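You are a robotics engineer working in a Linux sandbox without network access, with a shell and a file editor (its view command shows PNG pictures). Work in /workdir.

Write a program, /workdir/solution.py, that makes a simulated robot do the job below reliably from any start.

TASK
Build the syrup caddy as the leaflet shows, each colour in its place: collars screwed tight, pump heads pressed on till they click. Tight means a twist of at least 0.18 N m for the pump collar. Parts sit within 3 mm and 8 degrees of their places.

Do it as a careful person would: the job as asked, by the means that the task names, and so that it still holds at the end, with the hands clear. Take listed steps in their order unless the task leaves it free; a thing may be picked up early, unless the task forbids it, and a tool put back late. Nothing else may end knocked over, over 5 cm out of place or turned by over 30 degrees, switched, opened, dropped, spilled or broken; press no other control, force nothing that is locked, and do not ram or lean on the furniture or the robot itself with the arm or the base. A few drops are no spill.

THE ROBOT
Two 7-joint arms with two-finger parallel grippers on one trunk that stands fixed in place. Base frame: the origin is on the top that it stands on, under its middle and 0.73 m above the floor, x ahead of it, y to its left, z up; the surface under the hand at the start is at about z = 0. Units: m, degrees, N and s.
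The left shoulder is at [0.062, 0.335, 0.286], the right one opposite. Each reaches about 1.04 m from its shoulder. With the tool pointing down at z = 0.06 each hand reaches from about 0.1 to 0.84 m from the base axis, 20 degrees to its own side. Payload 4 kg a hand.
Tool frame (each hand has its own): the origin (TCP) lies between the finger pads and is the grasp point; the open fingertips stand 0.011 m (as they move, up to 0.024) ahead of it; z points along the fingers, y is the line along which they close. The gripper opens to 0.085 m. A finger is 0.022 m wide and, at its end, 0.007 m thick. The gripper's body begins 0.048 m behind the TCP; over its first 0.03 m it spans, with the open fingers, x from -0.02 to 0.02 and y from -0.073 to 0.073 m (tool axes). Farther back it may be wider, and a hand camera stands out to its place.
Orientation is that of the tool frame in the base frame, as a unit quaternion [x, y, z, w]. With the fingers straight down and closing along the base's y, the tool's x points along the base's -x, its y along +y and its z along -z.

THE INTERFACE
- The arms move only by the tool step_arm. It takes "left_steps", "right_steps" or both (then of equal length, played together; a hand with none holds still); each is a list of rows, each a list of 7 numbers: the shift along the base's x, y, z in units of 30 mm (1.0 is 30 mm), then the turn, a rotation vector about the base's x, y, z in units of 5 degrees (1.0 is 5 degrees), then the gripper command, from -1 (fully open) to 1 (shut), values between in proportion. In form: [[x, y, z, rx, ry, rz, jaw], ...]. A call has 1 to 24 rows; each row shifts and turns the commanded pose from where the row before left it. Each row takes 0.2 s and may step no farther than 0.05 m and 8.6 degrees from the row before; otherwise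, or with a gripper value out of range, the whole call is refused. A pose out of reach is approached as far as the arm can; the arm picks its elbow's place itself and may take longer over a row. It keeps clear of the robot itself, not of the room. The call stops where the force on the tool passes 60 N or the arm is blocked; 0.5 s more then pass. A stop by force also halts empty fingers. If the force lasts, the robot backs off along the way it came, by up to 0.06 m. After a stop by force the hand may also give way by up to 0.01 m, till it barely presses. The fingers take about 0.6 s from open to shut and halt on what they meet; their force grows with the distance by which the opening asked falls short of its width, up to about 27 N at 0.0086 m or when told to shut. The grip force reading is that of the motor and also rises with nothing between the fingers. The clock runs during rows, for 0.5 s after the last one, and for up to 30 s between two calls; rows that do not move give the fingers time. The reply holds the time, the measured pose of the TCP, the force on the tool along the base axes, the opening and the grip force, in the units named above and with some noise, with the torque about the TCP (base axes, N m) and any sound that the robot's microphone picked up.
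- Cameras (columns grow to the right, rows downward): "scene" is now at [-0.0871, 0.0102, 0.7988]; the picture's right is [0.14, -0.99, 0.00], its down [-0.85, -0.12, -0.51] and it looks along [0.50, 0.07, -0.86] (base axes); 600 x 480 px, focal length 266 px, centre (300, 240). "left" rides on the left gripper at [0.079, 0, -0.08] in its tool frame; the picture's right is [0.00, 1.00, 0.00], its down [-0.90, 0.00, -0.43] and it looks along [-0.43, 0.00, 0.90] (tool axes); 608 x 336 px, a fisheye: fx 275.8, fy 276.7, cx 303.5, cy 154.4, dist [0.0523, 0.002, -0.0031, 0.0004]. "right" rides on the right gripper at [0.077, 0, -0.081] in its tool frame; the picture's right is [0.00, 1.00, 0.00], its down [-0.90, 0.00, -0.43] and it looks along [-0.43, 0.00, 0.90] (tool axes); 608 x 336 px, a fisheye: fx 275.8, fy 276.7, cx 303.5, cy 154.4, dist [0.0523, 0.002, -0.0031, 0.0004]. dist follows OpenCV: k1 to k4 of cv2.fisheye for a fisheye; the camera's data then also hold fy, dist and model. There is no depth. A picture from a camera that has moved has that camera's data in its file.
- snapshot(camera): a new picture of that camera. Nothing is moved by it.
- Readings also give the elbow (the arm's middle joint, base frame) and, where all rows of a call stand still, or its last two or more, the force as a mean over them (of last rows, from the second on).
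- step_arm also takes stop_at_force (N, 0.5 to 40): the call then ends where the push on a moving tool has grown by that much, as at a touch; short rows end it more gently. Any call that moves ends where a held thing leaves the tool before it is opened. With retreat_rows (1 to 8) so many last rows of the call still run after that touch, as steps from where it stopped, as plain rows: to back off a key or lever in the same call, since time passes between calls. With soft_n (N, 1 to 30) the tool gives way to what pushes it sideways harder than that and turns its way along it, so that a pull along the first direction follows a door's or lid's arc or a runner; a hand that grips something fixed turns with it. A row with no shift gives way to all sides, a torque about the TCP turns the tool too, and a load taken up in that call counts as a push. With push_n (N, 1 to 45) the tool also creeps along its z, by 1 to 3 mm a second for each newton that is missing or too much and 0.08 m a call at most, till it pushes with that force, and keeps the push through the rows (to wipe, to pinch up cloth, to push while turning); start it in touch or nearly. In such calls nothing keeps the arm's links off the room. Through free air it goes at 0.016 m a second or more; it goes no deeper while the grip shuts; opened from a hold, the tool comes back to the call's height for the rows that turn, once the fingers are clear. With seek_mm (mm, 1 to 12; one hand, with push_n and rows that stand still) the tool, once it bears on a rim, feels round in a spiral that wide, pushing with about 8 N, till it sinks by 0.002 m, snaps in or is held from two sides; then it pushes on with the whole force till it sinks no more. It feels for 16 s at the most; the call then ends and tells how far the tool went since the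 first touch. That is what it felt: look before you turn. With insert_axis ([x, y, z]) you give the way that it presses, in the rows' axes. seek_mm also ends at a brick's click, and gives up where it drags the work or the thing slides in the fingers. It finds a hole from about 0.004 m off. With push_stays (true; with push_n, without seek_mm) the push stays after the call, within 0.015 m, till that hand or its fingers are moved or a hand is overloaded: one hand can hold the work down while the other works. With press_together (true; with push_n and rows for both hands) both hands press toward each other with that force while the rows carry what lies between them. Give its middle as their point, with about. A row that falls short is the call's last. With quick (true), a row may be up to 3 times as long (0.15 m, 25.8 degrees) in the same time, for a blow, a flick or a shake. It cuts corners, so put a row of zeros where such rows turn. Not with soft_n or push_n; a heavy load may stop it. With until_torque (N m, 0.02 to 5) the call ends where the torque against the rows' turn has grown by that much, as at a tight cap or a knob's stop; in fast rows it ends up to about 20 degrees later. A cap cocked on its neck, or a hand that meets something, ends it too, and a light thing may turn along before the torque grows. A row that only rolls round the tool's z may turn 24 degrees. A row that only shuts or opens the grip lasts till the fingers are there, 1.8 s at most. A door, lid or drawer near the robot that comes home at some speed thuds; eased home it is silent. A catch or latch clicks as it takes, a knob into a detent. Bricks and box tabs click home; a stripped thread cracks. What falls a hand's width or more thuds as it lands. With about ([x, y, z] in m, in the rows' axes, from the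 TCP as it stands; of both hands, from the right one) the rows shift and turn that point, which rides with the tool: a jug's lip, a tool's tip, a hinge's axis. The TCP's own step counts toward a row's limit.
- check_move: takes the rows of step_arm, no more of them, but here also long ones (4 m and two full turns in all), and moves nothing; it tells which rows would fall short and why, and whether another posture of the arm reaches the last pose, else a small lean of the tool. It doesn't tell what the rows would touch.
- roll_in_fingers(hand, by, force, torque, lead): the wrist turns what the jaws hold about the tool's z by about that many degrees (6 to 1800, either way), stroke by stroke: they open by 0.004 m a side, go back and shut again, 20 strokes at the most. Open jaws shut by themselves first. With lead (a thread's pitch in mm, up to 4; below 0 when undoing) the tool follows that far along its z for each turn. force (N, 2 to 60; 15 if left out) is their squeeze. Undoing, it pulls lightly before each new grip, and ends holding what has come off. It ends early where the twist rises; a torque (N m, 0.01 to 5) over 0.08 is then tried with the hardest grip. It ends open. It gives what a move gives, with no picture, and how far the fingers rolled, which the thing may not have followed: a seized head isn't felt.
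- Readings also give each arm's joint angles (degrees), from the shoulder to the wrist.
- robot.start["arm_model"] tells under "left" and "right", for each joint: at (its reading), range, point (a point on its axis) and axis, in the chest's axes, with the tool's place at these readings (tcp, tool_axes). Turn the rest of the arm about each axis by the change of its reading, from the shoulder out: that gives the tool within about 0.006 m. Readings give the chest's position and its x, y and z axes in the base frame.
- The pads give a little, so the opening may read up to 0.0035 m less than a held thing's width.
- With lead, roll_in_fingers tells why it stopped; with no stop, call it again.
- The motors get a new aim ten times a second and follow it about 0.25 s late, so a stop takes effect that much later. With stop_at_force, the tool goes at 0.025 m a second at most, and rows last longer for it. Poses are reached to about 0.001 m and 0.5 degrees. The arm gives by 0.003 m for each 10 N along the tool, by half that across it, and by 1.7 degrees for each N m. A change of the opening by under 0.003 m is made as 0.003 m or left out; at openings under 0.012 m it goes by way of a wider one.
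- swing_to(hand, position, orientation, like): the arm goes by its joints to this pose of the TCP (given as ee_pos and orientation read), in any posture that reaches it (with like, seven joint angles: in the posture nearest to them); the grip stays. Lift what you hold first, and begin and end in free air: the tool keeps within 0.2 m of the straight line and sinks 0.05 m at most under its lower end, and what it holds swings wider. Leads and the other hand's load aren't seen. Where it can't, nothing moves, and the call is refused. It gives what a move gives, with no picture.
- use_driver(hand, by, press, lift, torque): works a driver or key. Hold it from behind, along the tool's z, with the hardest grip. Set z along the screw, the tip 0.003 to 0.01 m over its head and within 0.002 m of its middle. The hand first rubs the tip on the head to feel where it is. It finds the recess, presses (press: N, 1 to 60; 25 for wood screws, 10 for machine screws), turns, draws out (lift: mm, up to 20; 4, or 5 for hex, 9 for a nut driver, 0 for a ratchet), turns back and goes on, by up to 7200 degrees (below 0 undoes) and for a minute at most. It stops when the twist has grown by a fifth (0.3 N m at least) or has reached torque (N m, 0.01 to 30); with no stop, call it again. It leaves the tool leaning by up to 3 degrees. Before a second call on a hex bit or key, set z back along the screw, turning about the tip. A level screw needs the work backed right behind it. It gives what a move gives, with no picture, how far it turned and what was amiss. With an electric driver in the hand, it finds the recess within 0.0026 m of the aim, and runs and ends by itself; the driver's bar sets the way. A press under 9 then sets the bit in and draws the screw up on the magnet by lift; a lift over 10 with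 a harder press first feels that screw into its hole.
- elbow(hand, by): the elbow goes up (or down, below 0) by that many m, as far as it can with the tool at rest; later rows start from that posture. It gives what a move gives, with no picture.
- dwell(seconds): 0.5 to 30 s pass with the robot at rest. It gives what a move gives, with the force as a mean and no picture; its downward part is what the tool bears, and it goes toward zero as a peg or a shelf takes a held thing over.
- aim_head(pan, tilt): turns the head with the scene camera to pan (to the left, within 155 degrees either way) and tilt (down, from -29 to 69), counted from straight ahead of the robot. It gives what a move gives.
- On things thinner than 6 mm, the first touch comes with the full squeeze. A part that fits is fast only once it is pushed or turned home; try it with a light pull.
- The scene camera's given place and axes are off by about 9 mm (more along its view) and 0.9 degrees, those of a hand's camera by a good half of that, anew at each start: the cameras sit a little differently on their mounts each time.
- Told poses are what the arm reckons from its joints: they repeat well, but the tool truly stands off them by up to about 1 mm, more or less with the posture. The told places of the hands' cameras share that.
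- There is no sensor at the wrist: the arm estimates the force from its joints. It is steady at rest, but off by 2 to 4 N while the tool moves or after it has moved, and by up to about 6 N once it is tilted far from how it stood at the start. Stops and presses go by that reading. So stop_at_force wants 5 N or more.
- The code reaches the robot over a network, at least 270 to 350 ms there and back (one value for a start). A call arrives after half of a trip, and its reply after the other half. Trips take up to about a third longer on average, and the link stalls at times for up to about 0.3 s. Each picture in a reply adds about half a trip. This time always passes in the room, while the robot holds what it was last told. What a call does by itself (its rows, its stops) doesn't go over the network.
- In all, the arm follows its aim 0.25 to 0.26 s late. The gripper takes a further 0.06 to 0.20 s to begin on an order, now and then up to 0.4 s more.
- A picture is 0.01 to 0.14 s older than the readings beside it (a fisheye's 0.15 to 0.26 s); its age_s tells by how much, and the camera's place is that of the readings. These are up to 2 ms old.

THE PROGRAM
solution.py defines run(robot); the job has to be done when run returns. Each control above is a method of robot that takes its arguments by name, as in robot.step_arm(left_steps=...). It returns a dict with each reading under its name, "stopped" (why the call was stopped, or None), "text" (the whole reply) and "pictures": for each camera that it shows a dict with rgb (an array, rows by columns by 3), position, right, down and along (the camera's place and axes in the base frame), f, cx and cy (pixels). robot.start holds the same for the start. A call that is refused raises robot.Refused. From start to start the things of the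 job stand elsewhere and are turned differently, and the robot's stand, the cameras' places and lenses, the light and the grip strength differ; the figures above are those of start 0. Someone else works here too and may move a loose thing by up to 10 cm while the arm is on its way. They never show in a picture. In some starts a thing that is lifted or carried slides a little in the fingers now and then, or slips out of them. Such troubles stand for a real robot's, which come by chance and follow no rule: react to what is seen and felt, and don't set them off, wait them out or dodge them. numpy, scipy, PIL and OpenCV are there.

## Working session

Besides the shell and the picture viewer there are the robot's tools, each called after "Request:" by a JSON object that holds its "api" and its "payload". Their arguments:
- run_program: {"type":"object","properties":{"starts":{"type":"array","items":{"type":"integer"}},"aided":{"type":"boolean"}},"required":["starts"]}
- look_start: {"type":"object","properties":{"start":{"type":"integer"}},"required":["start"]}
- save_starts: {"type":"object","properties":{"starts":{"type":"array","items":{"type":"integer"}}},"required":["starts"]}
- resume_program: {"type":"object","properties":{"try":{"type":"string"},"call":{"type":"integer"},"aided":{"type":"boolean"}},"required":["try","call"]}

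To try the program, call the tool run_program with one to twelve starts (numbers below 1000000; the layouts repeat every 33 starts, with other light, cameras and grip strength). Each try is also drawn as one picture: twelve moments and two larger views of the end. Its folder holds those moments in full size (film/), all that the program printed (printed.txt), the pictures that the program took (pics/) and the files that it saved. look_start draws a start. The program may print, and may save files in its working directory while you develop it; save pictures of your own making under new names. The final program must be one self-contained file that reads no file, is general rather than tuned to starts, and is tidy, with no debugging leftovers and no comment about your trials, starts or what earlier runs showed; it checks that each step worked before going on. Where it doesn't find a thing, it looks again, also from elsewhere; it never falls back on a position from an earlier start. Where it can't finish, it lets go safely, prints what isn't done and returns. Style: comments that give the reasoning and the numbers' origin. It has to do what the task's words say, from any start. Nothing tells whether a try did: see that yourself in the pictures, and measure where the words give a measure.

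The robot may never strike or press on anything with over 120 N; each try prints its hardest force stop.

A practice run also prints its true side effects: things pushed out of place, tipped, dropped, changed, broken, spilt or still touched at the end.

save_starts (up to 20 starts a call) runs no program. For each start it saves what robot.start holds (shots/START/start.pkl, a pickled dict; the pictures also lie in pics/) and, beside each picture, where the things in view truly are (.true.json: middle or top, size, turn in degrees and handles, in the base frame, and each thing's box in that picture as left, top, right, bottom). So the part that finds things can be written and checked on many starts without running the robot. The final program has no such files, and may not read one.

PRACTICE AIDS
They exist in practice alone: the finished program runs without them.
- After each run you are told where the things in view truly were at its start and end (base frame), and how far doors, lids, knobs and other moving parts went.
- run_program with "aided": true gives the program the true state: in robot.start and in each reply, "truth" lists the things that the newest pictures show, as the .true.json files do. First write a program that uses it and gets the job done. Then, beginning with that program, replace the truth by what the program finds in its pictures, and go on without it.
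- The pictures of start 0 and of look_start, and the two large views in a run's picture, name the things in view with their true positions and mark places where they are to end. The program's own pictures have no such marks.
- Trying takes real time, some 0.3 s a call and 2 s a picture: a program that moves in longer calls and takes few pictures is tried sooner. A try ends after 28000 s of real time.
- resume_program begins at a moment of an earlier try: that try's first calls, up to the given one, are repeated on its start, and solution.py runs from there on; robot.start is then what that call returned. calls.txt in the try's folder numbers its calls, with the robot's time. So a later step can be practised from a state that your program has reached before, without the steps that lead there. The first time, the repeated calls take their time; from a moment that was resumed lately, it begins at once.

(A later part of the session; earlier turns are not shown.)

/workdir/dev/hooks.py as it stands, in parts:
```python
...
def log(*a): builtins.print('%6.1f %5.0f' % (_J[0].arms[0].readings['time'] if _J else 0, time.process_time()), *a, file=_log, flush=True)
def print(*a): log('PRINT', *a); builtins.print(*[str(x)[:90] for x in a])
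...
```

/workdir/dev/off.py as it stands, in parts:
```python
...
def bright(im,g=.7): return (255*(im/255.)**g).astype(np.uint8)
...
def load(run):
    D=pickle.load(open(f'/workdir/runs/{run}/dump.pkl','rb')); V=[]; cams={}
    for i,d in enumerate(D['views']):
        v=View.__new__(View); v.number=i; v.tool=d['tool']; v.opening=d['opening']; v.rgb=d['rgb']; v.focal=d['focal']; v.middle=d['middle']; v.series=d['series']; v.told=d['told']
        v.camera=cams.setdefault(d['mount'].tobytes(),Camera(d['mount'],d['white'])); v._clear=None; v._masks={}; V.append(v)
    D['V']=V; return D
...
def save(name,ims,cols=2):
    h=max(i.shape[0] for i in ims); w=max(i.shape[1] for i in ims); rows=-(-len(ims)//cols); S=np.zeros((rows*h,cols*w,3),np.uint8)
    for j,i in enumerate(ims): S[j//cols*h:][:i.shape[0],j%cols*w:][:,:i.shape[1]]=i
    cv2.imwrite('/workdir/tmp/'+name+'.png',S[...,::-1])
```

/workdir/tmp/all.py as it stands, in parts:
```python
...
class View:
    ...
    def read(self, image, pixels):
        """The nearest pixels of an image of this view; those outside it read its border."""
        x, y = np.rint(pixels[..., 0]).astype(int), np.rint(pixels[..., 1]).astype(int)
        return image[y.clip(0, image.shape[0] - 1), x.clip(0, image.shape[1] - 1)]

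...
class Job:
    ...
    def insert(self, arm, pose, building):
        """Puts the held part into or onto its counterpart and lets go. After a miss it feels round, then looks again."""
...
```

```bash
cd /workdir; export OMP_NUM_THREADS=1; for f in runs/014_start{4,5,6,8,11} runs/015_start*; do grep -E "= (confirm \(.* head|measure_held|lower|feel_in)|> (build_in|press_head)|snap" $f/log.txt | awk '/build_in/{h=/head/; if(h) printf "\n%s ", substr(F,6)} h&&/confirm/{match($0,/ERR\[[^]]*\]/); printf "C%s ", substr($0,RSTART+3,RLENGTH-3)} h&&/measure_held/{match($0,/ERR\[[^]]*\]/); printf "H%s ", substr($0,RSTART+3,RLENGTH-3)} h&&/= lower/{printf "low%s ",$NF} h&&/feel_in/{match($0,/touch: \[[^]]*\]/); n=split(substr($0,RSTART+8,RLENGTH-9),a,", "); printf "feel%.1f ",a[3]*1000} h&&/snap/{printf "SNAP "} h&&/press_head/{printf "press "}' F=$f | grep low | cut -c1-150; done | sed -E 's/\[ */[/g; s/  +/ /g' | head -50; cat > tmp/a.py <<'E'
import sys; sys.path.insert(0,'/workdir/dev')
from off import *
D=load('015_start0')
for n in (84,85,86): print(n,[(x['name'],x['centre']) for x in D['truths'][n] if abs(x['centre'][1]-.06)<.02 and abs(x['centre'][0]-.35)<.025])
E
python3 tmp/a.py
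```

```text
014_start4 C[0.5 1.5 -0. ] H[1.9 1. -0.5] H[1. 0.9 -0.2] low6.9 SNAP feel-7.5 SNAP 
014_start4 C[0.1 0.2 -1.1] H[0.2 0.1 -2. ] H[1.7 -4.1 3.5] H[-1.5 2.2 0.7] H[-2.1 1.3 -1.3] low5.2 feel-1.7 press SNAP 
014_start4 C[0.6 0.4 0.3] H[0.7 1.8 0.5] H[-0.8 0.6 0.2] low4.9 feel-1.1 press SNAP 
014_start5 C[-1.9 -0.2 0.1] H[-2.1 -2.1 2.2] H[-2.8 0.3 -1.6] low7.6 SNAP feel-7.5 SNAP 
014_start5 C[-1.4 -0.7 0.2] H[-1.6 -0.8 1. ] H[-2.3 -0.6 0.6] low5.2 SNAP feel-6.2 SNAP 
014_start5 C[-0.1 1.3 1.7] H[2.5 -0.5 -1.3] H[-2.8 -0.7 -1.2] low8.6 SNAP feel-9.6 SNAP 
014_start6 C[-1.6 -0.2 0.7] H[-1.6 2.3 1.4] H[-1.2 1.8 1.8] low6.3 feel-1.0 press SNAP 
014_start6 C[-1.5 0. 1.2] H[-1.6 0.3 1.9] H[-0.8 0.7 1.2] low6.9 feel-1.4 press SNAP 
014_start6 C[-1. -0. 1.6] H[-1.3 1.2 1.9] H[-2.6 1.2 0.2] low6.2 feel-1.6 press SNAP 
014_start8 C[-0.1 -0.6 -0.2] H[-1.8 0.7 -1.9] H[-1.7 0.1 -2.6] low6.9 SNAP feel-9.9 SNAP 
014_start8 C[-0.2 -0.9 -0.8] H[-0.3 -1.2 0.2] H[-1.6 -1.1 -1.1] low5.1 feel-1.2 press SNAP 
014_start8 C[0.5 -1. 0.6] H[-0.3 -1.2 0.1] H[-1.6 -1.2 -3.2] low3.2 feel-1.1 press SNAP 
014_start11 C[-1.2 -0.6 -1.6] H[-1.6 0.2 -3. ] H[-1.7 1. -2.6] low3.7 feel-0.6 press SNAP 
014_start11 C[-0.6 -0.5 -0.5] H[-1.5 -0.6 -0.5] H[-2.1 -1.7 -3.2] low3.8 feel-0.4 press SNAP 
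014_start11 C[-0.9 -0.4 -0. ] C[-0.9 -0.5 0. ] H[-0.3 1.9 -2.6] H[-3.1 -1.2 -3.8] low3.0 feel-1.2 press SNAP 
015_start0 C[-0.7 -0.4 0.1] H[-1.9 -0.9 0. ] H[-1.8 -0.4 0.5] low5.3 feel-1.7 press SNAP 
015_start0 C[1.2 -0.1 1.3] H[0.9 -0.1 2.5] H[0.8 0.6 1.5] low7.6 feel-1.4 press SNAP 
015_start0 C[-0.4 -0.1 1.4] H[-0.7 0. 1.8] H[0.6 -0.3 2.6] low7.3 feel-1.1 H[0.5 -0.7 2.7] 
015_start30 C[-0.5 -0.7 0.5] H[-0.8 -0.8 0.7] H[-1.3 -0.8 0.9] low6.2 feel-1.0 press SNAP 
015_start30 C[-0.4 -0.3 0.2] H[0.5 0.1 0.6] H[-0.1 -0.8 1.8] H[1.8 -0.1 1.5] H[-0.5 1.3 0.2] low6.5 feel-1.5 press SNAP 
015_start30 C[0.1 -1.1 0.8] H[0. -0.6 1.7] H[-0. 0.6 1.3] low7.4 feel-1.3 press SNAP 
015_start36 C[-0.4 -0.2 1. ] H[-0.3 0.1 1.2] H[0.4 -0.5 1.3] low6.1 feel-1.4 press SNAP 
015_start36 C[-0.5 0.7 1.2] H[-0.8 0.8 0.9] H[1. 0.5 1.9] low6.9 feel-1.5 press SNAP 
015_start36 C[0.5 -0.6 0.9] H[0.3 0.1 0.9] H[-0.7 -0.8 0.1] low5.9 feel-1.6 press SNAP 
015_start40 C[0.3 0.2 2.1] H[0. -0.6 2. ] H[-0.3 -0.8 2.1] low8.1 feel-1.4 H[-0.1 -0.2 2.7] low7.8 feel0.2 H[-0.7 -0.1 2.3] 
015_start40 C[-1.5 -1.4 -0.7] H[-1.5 -1.1 0.5] H[-1.9 -0.2 -0. ] low-2.3 feel0.0 
015_start42 C[1.6 -0.8 2.4] H[2. -0.8 3.2] H[1.4 -0.4 2.4] low8.1 feel-1.5 H[1.9 -0.7 3. ] low7.3 feel-0.1 H[1.4 -0.2 2.5] 
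015_start42 C[-1.3 1.4 -1.1] H[-1.4 -0.5 -0.4] H[0.4 0.1 0.1] H[2. -0.5 0.4] H[-0.1 3.3 0.9] H[0.2 -0.8 0.8] H[-0.1 -1.2 1.4] low-3.4 feel0.0
015_start43 C[0.2 1.3 -0.7] H[0. 1.2 -0.7] H[0.2 1.2 -0.9] low6.3 feel-1.4 press SNAP 
015_start43 C[1.5 1.2 0. ] H[0.4 0.8 0.7] H[0. -0.2 1.9] H[1.4 -0.6 1.7] low7.7 feel-1.7 press SNAP 
015_start43 C[0.8 -0.3 -0.6] H[1.4 0.4 -0.6] H[0.3 -0.5 -0.3] low6.1 feel-1.4 press SNAP 
015_start46 C[-0.8 1.5 -0.1] H[-1. 0.9 0.7] H[-0.5 1.5 0.8] low6.9 feel-1.2 press SNAP 
015_start46 C[-0.7 -2.1 -0.2] C[-1.6 1.5 0.1] H[-1.3 1.3 0.4] H[0.3 -0.9 0.5] low0.3 C[1. -1.7 -1. ] H[0.7 -2.5 -0.1] H[-1. -0.9 -0.7] low5.
015_start46 C[-0.5 1.2 0. ] H[-1.1 0.7 0.7] H[-2.1 1.9 -1.7] low4.9 feel-1.4 press SNAP 
015_start47 C[-0.7 -1.1 -0.3] H[0. -1.1 1.1] H[-0.3 -0.8 -0. ] low6.5 feel-1.3 press SNAP 
015_start47 C[-0.4 -0.7 0.1] H[-0.3 -0.3 0.8] H[0.2 -0.8 0.5] low6.3 feel-1.1 press SNAP 
015_start47 C[0.3 -0.6 0.4] H[0.8 -0.9 0.1] H[-1.1 -1. -0.7] low7.3 feel-1.7 press SNAP 
015_start48 C[1.9 -0.5 0.5] C[1.4 -0.7 0.6] H[0.8 -0.5 1.1] H[0.9 -0.1 0.6] low6.7 feel-1.5 press SNAP 
015_start48 C[1.1 -1.4 0.5] H[0.9 -0.5 1.6] H[0.6 -0.2 0.9] low7.1 feel-1.5 press SNAP 
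015_start48 C[1.4 -1.2 1.5] H[0.7 -0.1 2.4] H[0.4 -0.3 1.2] H[1.2 -0.7 0.5] low7.0 feel-1.6 press SNAP 
015_start50 C[-1.4 1. -0.5] H[-1.5 1.3 0.3] H[-2.5 1.1 0. ] low5.3 feel-1.0 press SNAP 
015_start50 C[-1.1 1.7 -0. ] H[-1. 1.4 1. ] H[-0.8 -0. -0.1] low5.8 feel-1.6 press SNAP 
015_start50 C[-0.6 1.5 0.7] H[-1.1 1.3 1.1] H[-0.7 0.7 0.7] low6.3 feel-1.0 press SNAP 
015_start51 C[-2.1 0.5 -0.7] H[-2. 0.4 -1. ] H[-2.1 0.5 -0.7] low5.3 feel-1.1 press SNAP 
015_start51 C[1.4 -1.9 -0.5] H[1.2 -2.3 -0.4] H[-0.3 -1.3 -1.1] low5.4 feel-1.4 press SNAP 
015_start51 C[2.7 -2.4 0.8] H[1.8 -1.8 0.8] H[0.9 -0.5 -0. ] low6.0 feel-1.4 press SNAP 
015_start52 C[1.2 -0. 0.3] H[0.7 -0.8 1. ] H[0. -0.5 1. ] low7.2 feel-1.2 press SNAP 
015_start52 C[0.7 -1.5 -0.6] H[0. -1. -1.1] H[0.3 -1.1 -0.6] low6.0 feel-1.3 press SNAP 
015_start52 C[-0.8 -0.7 -0.8] H[-0.8 -1.1 -0.5] H[-1.2 -0.9 -0.8] low5.8 feel-1.3 press SNAP 
84 [('syrup caddy', [0.337, 0.064, 0.023]), ('mango pump bottle', [0.353, 0.061, 0.066]), ('syrup pump', [0.353, 0.062, 0.092]), ('pump collar', [0.353, 0.061, 0.116]), ('pump head', [0.341, 0.064, 0.205])]
85 [('syrup caddy', [0.337, 0.064, 0.023]), ('mango pump bottle', [0.356, 0.059, 0.104]), ('syrup pump', [0.355, 0.06, 0.13]), ('pump collar', [0.354, 0.06, 0.155]), ('pump head', [0.34, 0.063, 0.205])]
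86 [('syrup caddy', [0.337, 0.064, 0.023]), ('mango pump bottle', [0.355, 0.06, 0.105]), ('syrup pump', [0.354, 0.061, 0.131]), ('pump collar', [0.353, 0.061, 0.156]), ('pump head', [0.339, 0.063, 0.206])]
```

```bash
cd /workdir; export OMP_NUM_THREADS=1; t=$(grep -E "PRINT.*slipped" runs/015_start46/log.txt | head -1 | awk '{print int($1)}'); W=170 dev/L 015_start46 $((t-22)) $((t+700)) ' sw |search|look_at|> (survey|build_in|find)|CK' | grep -vE "^[0-9]+ [0-9]+ st [lr] \{[0-9]+\} \[[^]]*\] F \[[^]]*\] w 0.0(|6[0-9]*) *$" | head -34; cat > tmp/a.py <<'E'
import sys; sys.path.insert(0,'/workdir/dev')
from off import *
import re
D=load('015_start46'); L=open('/workdir/runs/015_start46/log.txt').read(); L=L[:L.index('plate slipped')]; n=int(re.findall(r'v(\d+)',L)[-1])
print([(x['centre'],x['tilt'],x['yaw']) for x in D['truths'][n+2] if 'mango name' in x['name']],n)
save('a',[bright(D['V'][k].rgb) for k in (n,n+1,n+2,n+3)],2)
E
python3 tmp/a.py
```

```text
1539 500 st r {22, sf: 12} [507.1 -379.1 92.8|t155.0 y-1.8] F [-0.2, 1.0, 0.0] w 0.0599 
1539 fit mango plate v126 [479.6 -378.3 9.6|t0.3 y88.7] -> [479.3 -378.1 9.6|t0.3 y88.2] share 0.76
1539 = confirm (mango plate v126) -> True [479.3 -378.1 9.6|t0.3 y88.2] ERR[-0.6  0.9  0.6] true t0 y-92.0
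1544 502 st r {13, sf: 9} [484.5 -377.9 48.7|t154.6 y-1.9] F [-1.6, 1.5, 0.6] w 0.0599 
1545 503 st r {1, sf: 9} [485.8 -378.8 47.9|t154.6 y-1.9] F [-0.6, 2.9, -1.1] w 0.0599 
1546 504 st r {1} [485.9 -378.7 48.0|t154.6 y-1.9] F [-0.7, 2.4, -0.7] w 0.0459 
1549 505 st r {10} [486.2 -378.1 239.8|t154.7 y-1.9] F [-1.2, 1.3, -0.3] w 0.0459 
1549 = measure_held (right) -> v127 [479.1 -377.3 201.1|t1.6 y88.2] ERR[-0.4  0.7  0.1] true t0 y-92.0 inhand [10.1 -0.6 38.1|t156.3 y-90.1]
1549 = to_go_on (right) -> (build [334.2 -43.6 12.2|t0.5 y-89.2]) 
1549 > insert (right [334.2 -43.6 12.2|t0.5 y-89.2] True)
1556 507 sw r [327.8 -43.3 239.7|t155.8 y-179.4] F [1.3, -0.2, 0.2] w 0.0459 
1559 508 st r {24, sf: 12} [328.0 -43.2 189.4|t156.2 y-179.2] F [0.9, -0.7, -0.3] w 0.0011 stopped in row 9 (right hand): the held thing left the tool; the commanded pose
1559 ! insert (right [334.2 -43.6 12.2|t0.5 y-89.2] True) the mango plate slipped out of the fingers
1559 ! build_in (mango plate) the mango plate slipped out of the fingers
1559 PRINT Trying again: the mango plate slipped out of the fingers.
1562 510 sw r [226.1 -82.9 237.8|t149.9 y-159.7] F [1.6, -1.4, -0.7] w 0.0 
1566 512 sw r [277.2 55.8 237.8|t150.0 y119.8] F [1.6, -1.7, 0.7] w 0.0 
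1570 514 sw r [354.4 26.3 238.5|t170.6 y45.2] F [-1.3, 0.3, -1.5] w 0.0 
1573 515 sw r [422.4 -117.5 238.2|t149.9 y-40.2] F [0.4, 1.4, -1.3] w 0.0 
1573 = recognise (mango plate) -> 0.274 [355.2 -101.8 0.1|t0.0 y113.2] ERR[ 19.2 -17.8 -21.9] true t164 y-91.0
1580 517 sw r [364.0 -50.0 224.9|t164.9 y80.3] F [0.6, 0.4, -0.1] w 0.0 
1586 519 sw r [334.2 -223.9 225.1|t149.7 y-100.1] F [0.5, 1.7, -1.8] w 0.0 
1591 521 sw r [296.0 -150.9 225.3|t160.1 y39.8] F [0.7, 0.2, -0.4] w 0.0 
1591 = recognise (mango plate) -> 0.3372 [283.6 -505.2 -0.0|t0.0 y161.1] ERR[ -52.4 -421.2  -22. ] true t164 y-91.0
1609 523 sw r [419.9 -59.9 239.9|t157.9 y-169.9] F [1.4, -1.2, 0.4] w 0.0 
1612 525 sw r [399.7 -99.8 269.8|t179.8 y-179.9] F [-0.4, -0.4, -0.2] w 0.0 
1614 527 sw r [329.4 -29.6 229.4|t167.9 y-165.2] F [-0.8, 0.8, -0.9] w 0.0 
1617 529 sw r [419.9 -290.5 300.2|t179.7 y170.1] F [0.4, 1.3, 0.1] w 0.0 
1623 531 sw r [450.1 0.4 259.8|t170.2 y124.9] F [1.8, 0.4, 0.3] w 0.0 
1626 533 sw r [330.1 -220.4 289.8|t179.8 y85.1] F [-0.3, 1.9, -1.0] w 0.0 
1631 535 sw r [360.5 -300.4 290.0|t179.7 y10.1] F [-0.2, -0.6, 0.5] w 0.0 
1635 537 sw r [300.1 -79.9 270.3|t179.9 y-9.8] F [0.2, -1.2, 0.3] w 0.0 
1641 539 sw r [420.2 -199.8 270.1|t175.0 y-114.9] F [-0.1, 0.8, 0.2] w 0.0 
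1641 = recognise (mango plate) -> 0.382 [281.7 -503.8 1.9|t90.0 y0.9] ERR[ -54.  -437.8  -38.1] true t164 y-91.0
[([0.336, -0.084, 0.04], 164, -91.0)] 127
```

View /workdir/tmp/a.png

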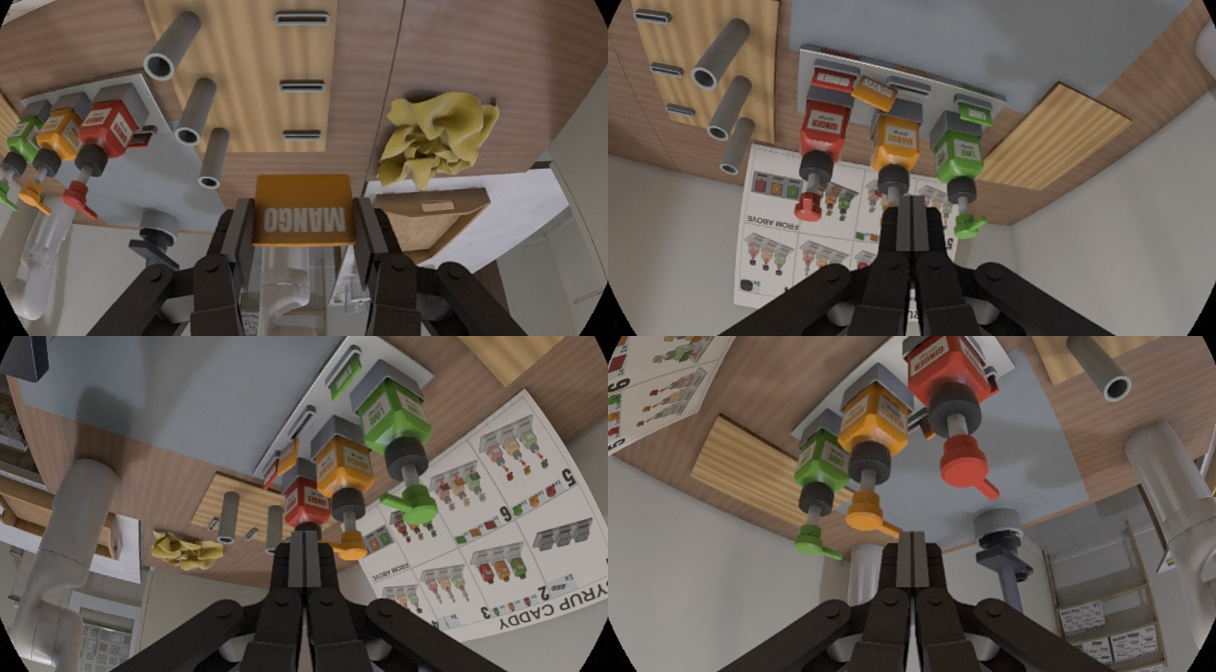

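```bash
cd /workdir; wc -l src/*.py; cat src/p7_job.py
```

```text
   133 src/p0_geometry.py
   118 src/p1_things.py
   135 src/p2_view.py
   185 src/p3_fit.py
   315 src/p4_world.py
   237 src/p5_arm.py
   258 src/p6_plan.py
   574 src/p7_job.py
  1955 total


# ----------------------------------------------------------------------------------------- the job

# The left hand's survey poses (x, y, z, yaw, pitch); the right hand takes their mirror images. They cover its
# half of the top from several sides, and most of them show the leaflet, whose print the calibration feeds on.
SURVEY = [(0.42, 0.06, 0.24, -10, 22), (0.40, 0.10, 0.27, 0, 0), (0.33, 0.03, 0.23, -15, -12),
          (0.42, 0.29, 0.30, 10, 0), (0.45, 0.00, 0.26, 55, 10), (0.33, 0.22, 0.29, 95, 0),
          (0.36, 0.30, 0.29, 170, 0), (0.30, 0.08, 0.27, -170, 0), (0.42, 0.20, 0.27, -65, 5)]

# How far each kind goes into or over its counterpart (mm), and how far above that it stops for a picture:
# high enough for the camera to see past it.
DEPTH = {'bottle': 32, 'pump': 96, 'collar': 46, 'head': 10, 'plate': 9}
HOVER = {'bottle': 15, 'pump': 15, 'collar': 35, 'head': 35, 'plate': 20}
# The push that it gets (N), and how far above its place it may stop (mm): its own weight then takes it home.
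PUSH = {'bottle': 15, 'pump': 8, 'collar': 8, 'head': 20, 'plate': 8}
SHORT = {'bottle': 15, 'pump': 15, 'collar': 4, 'head': 6, 'plate': 3.5}
THREAD = 9 * MM         # three turns of 3 mm
LOOSE = {'collar': THREAD, 'head': 6 * MM}      # how much higher these sit till they are made fast
TIGHT = 0.28            # N m: the 0.18 that is asked for and a margin for the wrist's estimate

# Slack of a held part along the tool's axes. One picture tells depth and lean poorly, and the grasp tells them well.
AS_GRASPED = (1.5, 1, 0.7, 1, 1.5, 4)
SLID = (3, 0.7, 4, 1.5, 10, 8)      # the pads leave a part free in their own plane,
ROCKED = (3, 1.5, 4, 4, 8, 6)       # and a bottle can also rock on its round shoulder


def nearest_alike(kind, pose, former):
    """Of the poses that the part's symmetry makes alike, the one nearest to a former pose."""
    between = pose[:3, :3].T @ former[:3, :3]
    angle = np.degrees(np.arctan2(between[1, 0] - between[0, 1], between[0, 0] + between[1, 1]))
    step = 360 / SYMMETRY[kind] if SYMMETRY[kind] < 24 else 0.01
    return pose @ turn('z', step * round(angle / step))


class Job:
    def __init__(self, robot):
        self.world, readings = World(), dict(robot.start)
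        self.arms = left, right = [Arm(name, robot, readings, self.world) for name in ('left', 'right')]
        left.other, right.other = right, left
        self.planner = Planner(self.world, self.arms)
        self.parts = []
        # The robot's own fixed parts: the two shoulder columns and the scene camera's pole between them.
        self.world.things += [rod(arm.chain.shoulder * (1, 1, 0), arm.chain.shoulder, 100) for arm in self.arms]
        self.world.things.append(rod(np.zeros(3), np.array([-0.06, 0, 0.9]), 100))

    # ------------------------------------------------------------------------------------ finding

    def survey(self, arm):
        arm.other.rest()
        arm.rise()
        views = []
        for x, y, z, yaw, pitch in SURVEY:
            arm.travel(arm.raised(tool_pose(x, y * arm.side, z, yaw * arm.side, pitch)))
            views.append(self.look(arm))
        return views

    def learn_room(self):
        world = self.world
        world.read_leaflet(np.concatenate([calibrate(self.survey(arm)) for arm in self.arms]))
        world.map_room()
        world.caddy = Thing('caddy', 'metal')
        self.parts = [Thing(kind, {'pump': 'white', 'collar': 'black'}.get(kind, colour), seat=seat_of(kind, place))
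                      for kind in SEATS for place, colour in enumerate(world.order)]
        # The big things come first, so that it is known what they hide.
        for thing in [world.caddy] + sorted(self.parts, key=lambda part: ('bottle', 'pump', 'head', 'plate', 'collar').index(part.kind)):
            thing.sure = self.recognise(thing) > 0.45
            if thing.pose is not None and in_holder(thing, thing.pose):
                world.things.append(Thing(HOLDERS[thing.kind], 'grey', upright(thing.pose)))
        self.find_missing()

    def recognise(self, thing, anyhow=False):
        """Gives the thing the pose that best fits the pictures since it last moved; returns how well it fits."""
        world = self.world
        if thing in world.things:
            world.things.remove(thing)
        views = world.views[thing.since:]
        found = [world.find_caddy(thing, views) if thing is world.caddy else world.find_part(thing, views, anyhow)]
        if thing.pose is not None and thing is not world.caddy:
            # A part that has slipped may have dropped back into its holder, or into its place.
            feet = world.empty_holders(thing) + [moved(world.caddy.pose @ thing.seat, LOOSE.get(thing.kind, 0.0) * UP)]
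            found += [world.fit_standing(thing, foot, views) for foot in feet if norm((foot - thing.pose)[:2, 3]) < 0.06]
            pose, share = world.refit(thing, views)
            found.append((pose, share - 0.18 * (thing.kind == 'pump' and tilt_of(pose) > 45)))
        pose, share = max(found, key=lambda one: one[1])
        if pose is not None:
            self.place(thing, pose)
            world.things.append(thing)
        return share

    def place(self, thing, pose):
        """Notes a new pose. What is built into the caddy goes with it."""
        if thing is self.world.caddy and thing.pose is not None:
            for part in self.parts:
                if part.built:
                    part.pose = pose @ inverse(thing.pose) @ part.pose
        thing.pose = pose

    def lose(self, thing):
        thing.sure, thing.since = False, len(self.world.views)

    def look(self, arm):
        """Takes a picture, and notes loose parts that are no longer where it should show them."""
        view = arm.look()
        if arm.held is not None:
            view.cover(arm.held)
        for part in self.parts:
            if part.sure and not part.built and part.kind != 'pump' and not self.holder_of(part) and view.number > part.found + 2:
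                probes = carry(part.pose, np.concatenate([part.middle + out * (part.corners - part.middle) for out in (0.5, 0.85)]))
                pixels = view.project(probes)
                shown = (view.read(view.clear, pixels) > 0) & ~self.world.screens(part).hide(probes, view.eye)
                if norm(part.centre - view.eye) < 0.35 and shown.mean() > 0.7 and view.read(view.mask(part.colour), pixels[shown]).mean() < 15:
                    part.sure, part.since = False, view.number
        return view

    def holder_of(self, part):
        return next((arm for arm in self.arms if arm.held is part), None)

    def lookers(self, y):
        """The arms to look with, the nearer first. An arm with a load looks itself rather than wait high up."""
        return [arm for arm in self.arms if arm.held is not None] or sorted(self.arms, key=lambda arm: -arm.side * y)

    def look_at(self, spot):
        """Three pictures of a spot from as different sides as can be reached."""
        world = self.world
        for arm in self.lookers(spot[1]):
            tools = np.array([tool_pose(0, 0, 0, yaw, pitch) for yaw in range(0, 360, 20) for pitch in (-20, 0, 15, 30)])
            # This ray, in the tool's frame, passes well above the fingertips in the picture.
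            eye, ray = np.array([0.079, 0, -0.08]), tools[:, :3, :3] @ np.array([-0.25, 0, 0.97])
            tools = moved(tools, spot - 0.22 * ray - carry(tools, eye[None])[:, 0])
            tools = moved(tools, ray * ((arm.raised(tools) - tools)[:, 2, 3] / ray[:, 2])[:, None])
            joints, room = arm.chain.solve(tools)
            balls = np.concatenate([arm.chain.balls(joints)[1], carry_balls(tools, arm.load())], 1)
            obstacles = [thing for thing in world.things if thing is not arm.held] + arm.other.parked
            screens = Screens([thing for thing in world.things if thing.distance(spot) > 0.02])
            eyes = carry(tools, eye[None])[:, 0]
            worth = np.array([-9.0 if screens.hide(spot[None], one)[0] else -2 * norm(one - spot) for one in eyes])
            worth[(room < 5) | (world.clearance(balls, obstacles) < 0.02)] = -9
            if np.sum(worth > -9) < 3:
                continue
            arm.other.rest()
            arm.rise()
            earlier = [spot - view.eye for view in world.views[-3:] if norm(spot - view.eye) < 0.35] or [-UP]
            for _ in range(3):
                novelty = np.min([angle_between(ray, one) for one in earlier], 0).clip(None, 50) / 40
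                best = np.argmax(worth + novelty - 0.1 * np.abs(joints - arm.joints).max(1))
                arm.travel(tools[best])
                self.look(arm)
                earlier.append(ray[best])
                worth[best] = -9
            return

    def find(self, thing):
        """Looks for a thing where it is thought to be, then all over the top, and last wherever it seems to be."""
        share = 0.0
        for count, surveyor in enumerate([None, None, *self.lookers(0 if thing.pose is None else thing.pose[1, 3]), None]):
            if surveyor:
                self.survey(surveyor)
                self.recognise(thing)
            if thing.pose is not None:
                spot = thing.centre * (1, 1, 0) + min(thing.centre[2], 0.04) * UP
                self.look_at(spot)
                share = self.recognise(thing, anyhow=count > 0)
                if share > (0.3 if thing.kind == 'plate' else 0.4) and norm((thing.centre - spot)[:2]) < 0.08:
                    break
        thing.sure = share > 0.3
        if not thing.sure:
            raise Trouble(f"the {thing} can't be found")
        thing.found = len(self.world.views)

    def find_missing(self):
        for thing in [self.world.caddy] + self.parts:
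            if not thing.sure:
                self.find(thing)

    def confirm(self, part, view):
        """Refines a part's pose with a close picture. False if it isn't there."""
        world = self.world
        screens = world.screens(part)
        if in_holder(part, part.pose):
            pose, _ = world.fit_standing(part, upright(part.pose), world.views[part.since:])
            pose, share = fit(part, pose, [view], screens, (3, 3, 0.3, 0.5, 0.5, 4), (5, 3, 2, 2))
        else:
            seen, share = fit(part, part.pose, [view], screens, (5, 5, 1, 3, 3, 10))
            if share < 0.2 or norm(carry(seen, part.middle) - part.centre) > 10 * MM:
                return False
            views = world.views[part.since:]
            pose, _ = max(world.fit_at(part, part.centre, views), world.refit(part, views), key=lambda one: one[1])
            # The other pictures settle how it rests; this one shares the hand's own error and settles where.
            pose, share = fit(part, pose, [view], screens, (3, 3, 0.3, 0.5, 0.5, 5), (3, 3, 2, 2))
        if share > 0.2:
            part.pose = nearest_alike(part.kind, pose, part.pose)
        return share > 0.2

    def measure_held(self, arm):
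        """Takes a picture and finds from it how the part sits in the fingers, where it may have slid or swung."""
        part, view = arm.held, arm.look()
        spun = (0, -8, 8, -16, 16) if part.kind == 'head' else (0,)      # a finger may have pushed the spout aside
        pose, share = max((fit(part, part.pose @ turn('z', by), [view], Screens([]), AS_GRASPED, (8, 5, 3, 2, 2), arm.tool) for by in spun),
                          key=lambda one: one[1])
        slack = ROCKED if part.kind == 'bottle' else SLID
        other, better = search(part, part.pose, view, Screens([]), slack, arm.tool)
        if better < 0.5:
            pads = shift(z=0.01)
            starts = [moved(arm.tool @ pads @ turn('y', swung) @ inverse(pads) @ inverse(arm.grasp), -slid * UP)
                      for slid in (0, 0.008, 0.016) for swung in (-30, -16, -8, 0, 8, 16, 30)]
            other, better = max([(other, better)] + [search(part, start, view, Screens([]), slack, arm.tool, 2) for start in starts],
                                key=lambda one: one[1])
        # Even on a part that hasn't moved the free fit gains up to 0.3, by drifting up to 5 mm along the line of sight.
        distance, angle = apart(nearest_alike(part.kind, other, pose), pose)
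        if better > max(share + 0.2, 0.45 if share > 0.15 else 0) and (share < 0.3 or distance > 7 * MM or angle > 9):
            pose, share = other, better
        if share > 0.15:
            part.pose, arm.grasp = pose, inverse(pose) @ arm.tool
        view.cover(part)
        return view

    def measure_seat(self, part, view):
        """The pose that the part is to take, from a close picture of what it goes into or onto."""
        world, caddy = self.world, self.world.caddy
        screens = world.screens(caddy, part)
        pose, share = fit(caddy, caddy.pose, [view], screens, (3, 3, 0.3, 0.1, 0.1, 1.5), (5, 3, 2, 1.5, 1.5))
        if share > 0.22 and norm((pose - caddy.pose)[:3, 3]) < 6 * MM:
            self.place(caddy, pose)
        elif view.number > caddy.found + 3:     # if it has only just been found, this picture merely shows too little of it
            self.lose(caddy)
            raise Trouble("the caddy isn't where it was")
        goal = caddy.pose @ part.seat
        # A bottle has a millimetre of play in its socket, and a pump as much in the neck: follow them upward.
        for kind in {'pump': ['bottle'], 'collar': ['bottle', 'pump'], 'head': ['collar', 'pump']}.get(part.kind, ()):
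            below = self.part_at(kind, part)
            shown = Thing('stem', 'white') if kind == 'pump' else below
            start = moved(caddy.pose @ below.seat, (goal - caddy.pose @ part.seat)[:3, 3])
            pose, share = fit(shown, start, [view], world.screens(below, part), (1, 1, 0.3, 0.5, 0.5, 1), (3, 3, 2, 2))
            if share > 0.25:
                goal[:2, 3] = carry(pose, shown.corners[-1, 2] * UP)[:2]
            elif kind == 'bottle' and part.kind == 'pump' and share < 0.2:
                below.built = False
                self.lose(below)
                raise Trouble(f"the {below} isn't in its socket")
        return goal

    def part_at(self, kind, neighbour):
        """The part of that kind that belongs to the same bottle."""
        return next(part for part in self.parts if part.kind == kind and part.seat[0, 3] == neighbour.seat[0, 3])

    # ----------------------------------------------------------------------------------- handling

    def fly_to(self, arm, tool):
        """Brings the hand to free air above a pose."""
        arm.other.rest()
        if norm((tool - arm.tool)[:2, 3]) > 0.01 or apart(tool, arm.tool)[1] > 10:
            arm.rise()
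            arm.travel(arm.raised(tool))

    def come_over(self, arm, tool):
        """Brings the hand down to a pose from above, feeling for anything that isn't expected there."""
< truncated lines 268-285 >
...     part.sure, part.since = False, view.number
                self.planner.failed.append(planned @ grasp.pose)
                continue
            part.sure, tool = True, part.pose @ grasp.pose
            if apart(part.pose, planned)[1] > 12 or not all(other.sure for other in self.parts) \
                    or self.planner.rate(arm, part, tool[None], np.array([grasp.width]), measured=True)[0] == np.inf:
                continue
            for holder in self.world.things:
                if holder.kind == HOLDERS.get(part.kind) and norm((holder.pose - part.pose)[:3, 3]) < 0.01:
                    holder.pose = upright(part.pose)
            self.planner.failed.append(tool)
            self.lose(part)
            arm.go(tool @ shift(z=-BACK), within=1.5 * MM)
            self.take(arm, part, grasp, tool)
            self.planner.failed.pop()
            arm.go(arm.raised(arm.tool), within=10 * MM, step=0.02)
            self.measure_held(arm)
            return arm
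        raise Trouble(f"the {part} doesn't keep still for a grasp")

    def take(self, arm, part, grasp, tool):
        """Goes in along the fingers and shuts them. If that doesn't work, it comes out the same way."""
        start = arm.tool
        try:
            arm.go(tool, within=MM, step=0.004, stop_at_force=9)
            arm.grip(0)
            # The pads give by up to 3.5 mm, and a bottle is 4 mm narrower below its shoulder.
            if not -(8 if part.kind == 'bottle' else 4) * MM < arm.opening - grasp.width < 3 * MM:
                raise Trouble(f"the fingers didn't close on the {part} as they should")
        except Trouble:
            arm.grip(grasp.width + GAP)
            arm.go(start, within=10 * MM, step=0.015)
            raise
        # The pads have centred the part; along them it is still where it was seen.
        off = carry(inverse(tool), arm.tool[:3, 3]) * (1, 0, 1)
        arm.held, arm.grasp, arm.width, arm.mishaps, part.sure = part, grasp.pose @ shift(*off), arm.opening, 0, True

    def let_go(self, arm):
        part, arm.held = arm.held, None
        self.lose(part)
        arm.grip(max(arm.width, 6 * MM) + GAP)
        arm.go(arm.tool @ shift(z=-BACK), within=5 * MM, step=0.015)
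        part.sure = True

    def hover(self, arm, pose):
        """Brings the held part to a pose and returns a picture from there. If it has slid, that is put right first."""
        for _ in range(3):
            self.come_over(arm, pose @ arm.grasp)
            view = self.measure_held(arm)
            distance, angle = apart(arm.held.pose, pose)
            if distance < 6 * MM and angle < 6:
                break
        return view

    def lower(self, arm, pose, depth, force):
        """Lowers the held part over the last `depth` to a pose, or till it touches."""
        tool = pose @ arm.grasp
        arm.go(moved(tool, (depth + 6 * MM) * UP), within=MM, step=0.006, stop_at_force=12)
        # A push on a chamfer shifts the part toward the hole, so the next one may get further.
        for _ in range(3):
            before = arm.tool[2, 3]
            stopped = arm.line(moved(tool, -3 * MM * UP), step=0.0025, stop_at_force=force)['stopped']
            if not stopped or before - arm.tool[2, 3] < MM or (arm.tool - tool)[2, 3] < 4 * MM:
                break

    def insert(self, arm, pose, building):
        """Puts the held part into or onto its counterpart and lets go. After a miss it feels round, then looks again."""
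        part = arm.held
        depth, short = DEPTH[part.kind] * MM, SHORT[part.kind] * MM
        rest = THREAD * UP * (part.kind == 'collar')
        for spiral in (4, 6):
            view = self.hover(arm, moved(pose, rest + (depth + HOVER[part.kind] * MM) * UP))
            if building:
                pose = nearest_alike(part.kind, self.measure_seat(part, view), pose)
            aim = moved(pose, rest)
            self.lower(arm, aim, depth, 6 if part.kind == 'head' else PUSH[part.kind])
            if part.kind == 'head' or (part.pose - aim)[2, 3] > short:
                part.fast = 'snap' in str(arm.feel_in(PUSH[part.kind], spiral).get('heard'))
            if part.fast or (part.pose - aim)[2, 3] < short:
                self.let_go(arm)
                part.pose = aim
                return
            arm.go(moved(aim @ arm.grasp, (depth + 8 * MM) * UP), within=10 * MM, step=0.006)
        arm.mishaps += 1
        if building:
            self.lose(self.world.caddy)
        raise Trouble(f"the {part} doesn't go in")

    def press_head(self, arm, head):
        """Presses a head that sits loose on its stem with the shut fingertips, which can't slide as a grip does."""
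        tools = spins(head.pose, 24) @ tool_pose(0, 0, 0.023 + 0.024)       # the head's height and the fingertips' reach
        tool = tools[self.planner.rate(arm, head, moved(tools, 0.01 * UP), np.zeros(len(tools))).argmin()]
        arm.make_ready(0)
        self.come_over(arm, moved(tool, 0.02 * UP))
        reply = arm.line(moved(tool, -0.014 * UP), step=0.002, stop_at_force=34)
        head.fast = 'snap' in str(reply.get('heard'))
        # The snap may have gone unheard; but a head that bears this push at its place is on.
        head.fast |= bool(reply['stopped']) and (arm.tool - tool)[2, 3] < 2.5 * MM
        arm.go(moved(tool, BACK * UP), within=5 * MM, step=0.015)
        if not head.fast:
            raise Trouble(f"the {head} doesn't snap on")

    def tighten(self, arm, collar):
        """Rolls the collar down its thread till the wrist feels the twist."""
        tools = spins(collar.pose, 24) @ grasps_of('collar')[0].pose
        joints, room = arm.chain.solve(tools)
        tool = tools[np.argmin(np.abs(joints[:, 6]) + 9 * (room < 5))]      # each stroke turns the wrist by 120 degrees
        arm.make_ready(36 * MM + GAP)
        self.come_over(arm, tool @ shift(z=-BACK))
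        view = self.look(arm)
        pose, share = fit(collar, collar.pose, [view], self.world.screens(collar), (2, 2, 1, 1, 1, 1), (5, 3, 2, 2))
        if share < 0.2:
            collar.sure = False
            raise Trouble("the collar isn't on its neck")
        tool[:2, 3] = pose[:2, 3]
        arm.go(tool @ shift(z=-BACK), within=MM)
        arm.go(tool, within=MM, step=0.004, stop_at_force=9)
        rolled = 0.0
        while rolled < 2200 and not collar.fast:
            reply = arm.call('roll_in_fingers', hand=arm.name, by=1200, force=20, torque=TIGHT, lead=3)
            rolled, collar.fast = rolled + max(reply['fingers rolled'], 100), 'torque' in (reply['stopped'] or '')
        self.lose(collar)
        arm.go(arm.tool @ shift(z=-BACK), within=5 * MM, step=0.015)
        if not collar.fast:
            raise Trouble("the collar doesn't get tight")
        collar.pose, collar.sure = self.world.caddy.pose @ collar.seat, True

    def set_down(self, arm, pose):
        part = arm.held
        if in_holder(part, pose):
            self.insert(arm, pose, False)
        else:
            self.hover(arm, moved(pose, 0.03 * UP))
            self.lower(arm, pose, 4 * MM, 6)
            if (part.pose - pose)[2, 3] > 8 * MM:
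                raise Trouble(f'something is in the way of the {part}')
            self.let_go(arm)
            part.pose = pose
        self.look(arm)

    def get_rid(self, arm):
        """Frees the hand: on a stage if that can be done, else by laying the part down however it is held."""
        part = arm.held
        try:
            arm.rise()
            self.measure_held(arm)
            self.set_down(arm, self.planner.to_go_on(arm, afresh=True)[1])
        except Trouble:
            if arm.held is not None:
                tool = self.planner.to_be_rid(arm)
                self.come_over(arm, moved(tool, 0.04 * UP))
                arm.line(moved(tool, -0.01 * UP), step=0.0025, stop_at_force=7)
                self.let_go(arm)
                part.sure = False

    def hand_over(self, giver, grasp):
        part, taker = giver.held, giver.other
        pose = self.planner.meeting(giver, grasp)
        taker.rest()
        giver.rise()
        giver.travel(pose @ giver.grasp)
        self.measure_held(giver)
        tool = part.pose @ grasp.pose
        taker.make_ready(grasp.width + GAP)
        taker.travel(tool @ shift(z=-1.5 * BACK))
        self.take(taker, part, grasp, tool)
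        self.let_go(giver)
        giver.go(giver.tool @ shift(z=-0.5 * BACK), within=10 * MM)
        giver.rest()
        self.measure_held(taker)

    def is_at_place(self, part, high=0.0):
        """Whether the part is in or on its counterpart, or up to `high` above that.

        There it is held to a millimetre or so; the 5 mm and 10 degrees only allow for the pictures' error.
        """
        goal = self.world.caddy.pose @ part.seat
        goal = moved(goal, np.clip((part.pose - goal)[2, 3], 0, high) * UP)
        distance, angle = apart(nearest_alike('collar' if part.kind == 'head' else part.kind, part.pose, goal), goal)
        return distance < 5 * MM and angle < 10 and not self.holder_of(part)

    def bring(self, part):
        """Takes the part and gets it to its place, if need be by way of a stage or of the other hand."""
        for _ in range(5):
            arm = self.holder_of(part) or self.pick(part)
            self.find_missing()
            way, target = self.planner.to_go_on(arm)
            if way == 'build':
                self.insert(arm, target, True)
                return arm
            (self.hand_over if way == 'pass' else self.set_down)(arm, target)
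        raise Trouble(f"the {part} doesn't get to its place")

    def check(self, part, view):
        """Measures a part that has been let go at its place."""
        before = self.world.caddy.pose
        self.measure_seat(part, view)
        if not part.built:      # it may have dragged the caddy along
            part.pose = self.world.caddy.pose @ inverse(before) @ part.pose
        shown = Thing('pump', 'white', shape=part.shape[3:]) if part.kind == 'pump' else part
        pose, share = fit(shown, part.pose, [view], self.world.screens(part), (2, 2, 1, 2, 2, 6), (5, 3, 2, 2))
        if share > 0.2:
            part.pose = pose
        if share < 0.2 or not self.is_at_place(part, 0.0 if part.fast else LOOSE.get(part.kind, 0.0)):
            part.sure = False
            raise Trouble(f"the {part} doesn't seem to sit right")

    def aim_spout(self, arm, head):
        """Turns a head on its stem till the spout points over the slot."""
        goal = self.world.caddy.pose @ head.seat
        goal[:3, 3] = head.pose[:3, 3]
        grasps = [grasp for grasp in grasps_of('head') if grasp.style[:2] == (0, 0)]
        costs = sum(self.planner.rate(arm, head, pose @ np.array([grasp.pose for grasp in grasps]), np.full(len(grasps), 28 * MM))
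                    for pose in (head.pose, goal))
        grasp = grasps[np.argmin(costs + [grasp.cost for grasp in grasps])]
        arm.make_ready(grasp.width + GAP)
        self.come_over(arm, head.pose @ grasp.pose @ shift(z=-BACK))
        self.take(arm, head, grasp, head.pose @ grasp.pose)
        try:
            arm.go(goal @ grasp.pose)
        finally:
            self.let_go(arm)

    def build_in(self, part):
        """Goes on from wherever the part is now."""
        self.find_missing()
        arm = self.lookers(self.world.caddy.pose[1, 3])[0]
        if not self.is_at_place(part, LOOSE.get(part.kind, 0.0)):
            arm = self.bring(part)
            self.check(part, self.look(arm))
        part.fast &= self.is_at_place(part)
        if part.kind in LOOSE and not part.fast:
            (self.tighten if part.kind == 'collar' else self.press_head)(arm, part)
            self.check(part, self.look(arm))
        if part.kind == 'head' and apart(part.pose, self.world.caddy.pose @ part.seat)[1] > 5:
            self.aim_spout(arm, part)
            self.check(part, self.look(arm))
            return
        part.built = True

    def review(self):
        """Looks at the finished caddy from three sides; a part that doesn't show at its place counts as not built."""
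        world, first = self.world, len(self.world.views)
        self.look_at(world.caddy.pose[:3, 3] + 0.07 * UP)
        views = world.views[first:]
        for part in self.parts if views else ():
            if part.kind != 'pump':     # little shows of a pump, but its head sits on it
                share = max(fit(part, part.pose, [view], world.screens(part), (3, 3, 1, 1, 1, 3), (5, 3, 2, 2))[1] for view in views)
                if share < 0.15:
                    part.built, part.sure, part.since = False, False, first

    def build(self):
        """The leaflet's steps in their order. Within a step the order is free, so a part that is hemmed in can wait."""
        self.learn_room()
        # The middle comes last: while its slot is empty, a plate can pass through it from one arm to the other.
        queue = [self.parts[first + place] for first in range(0, len(self.parts), 3) for place in (2, 0, 1)]
        tries, reviewed = dict.fromkeys(queue, 0), False
        while not (reviewed and all(part.built for part in queue)):
            waiting = [part for part in queue if not part.built]
            part = waiting[0] if waiting else None
            if part is not None:
                tries[part] += 1
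            try:
                for arm in self.arms:
                    if arm.held is not None and (arm.held is not part or arm.mishaps > 1):
                        self.get_rid(arm)
                if part is None:
                    reviewed = True
                    self.review()
                else:
                    self.build_in(part)
            except Trouble as trouble:
                print(f'Trying again: {trouble}.')
                for arm in self.arms:
                    arm.mishaps += 1
                if isinstance(trouble, NoWay) and part is not None and not self.holder_of(part):
                    queue.sort(key=lambda other: (list(SEATS).index(other.kind), other is part))
                    part.sure, self.planner.bold = False, tries[part] > 1
            if part is not None and not part.built and tries[part] > 9:
                raise Trouble(f"the {part} couldn't be built in")
            self.planner.bold &= part is not None and not part.built

    def clear_hands(self):
        for arm in sorted(self.arms, key=lambda arm: arm.held is None):
            try:
                if arm.held is not None:
                    self.get_rid(arm)
                arm.rest()
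            except Trouble as trouble:
                print(f'While clearing the hands: {trouble}.')


def run(robot):
    job = Job(robot)
    try:
        job.build()
        print('The caddy is built.')
    except Trouble as trouble:
        print(f'Stopped: {trouble}. Not done:', ', '.join(str(part) for part in job.parts if not part.built) or 'anything')
    job.clear_hands()
```

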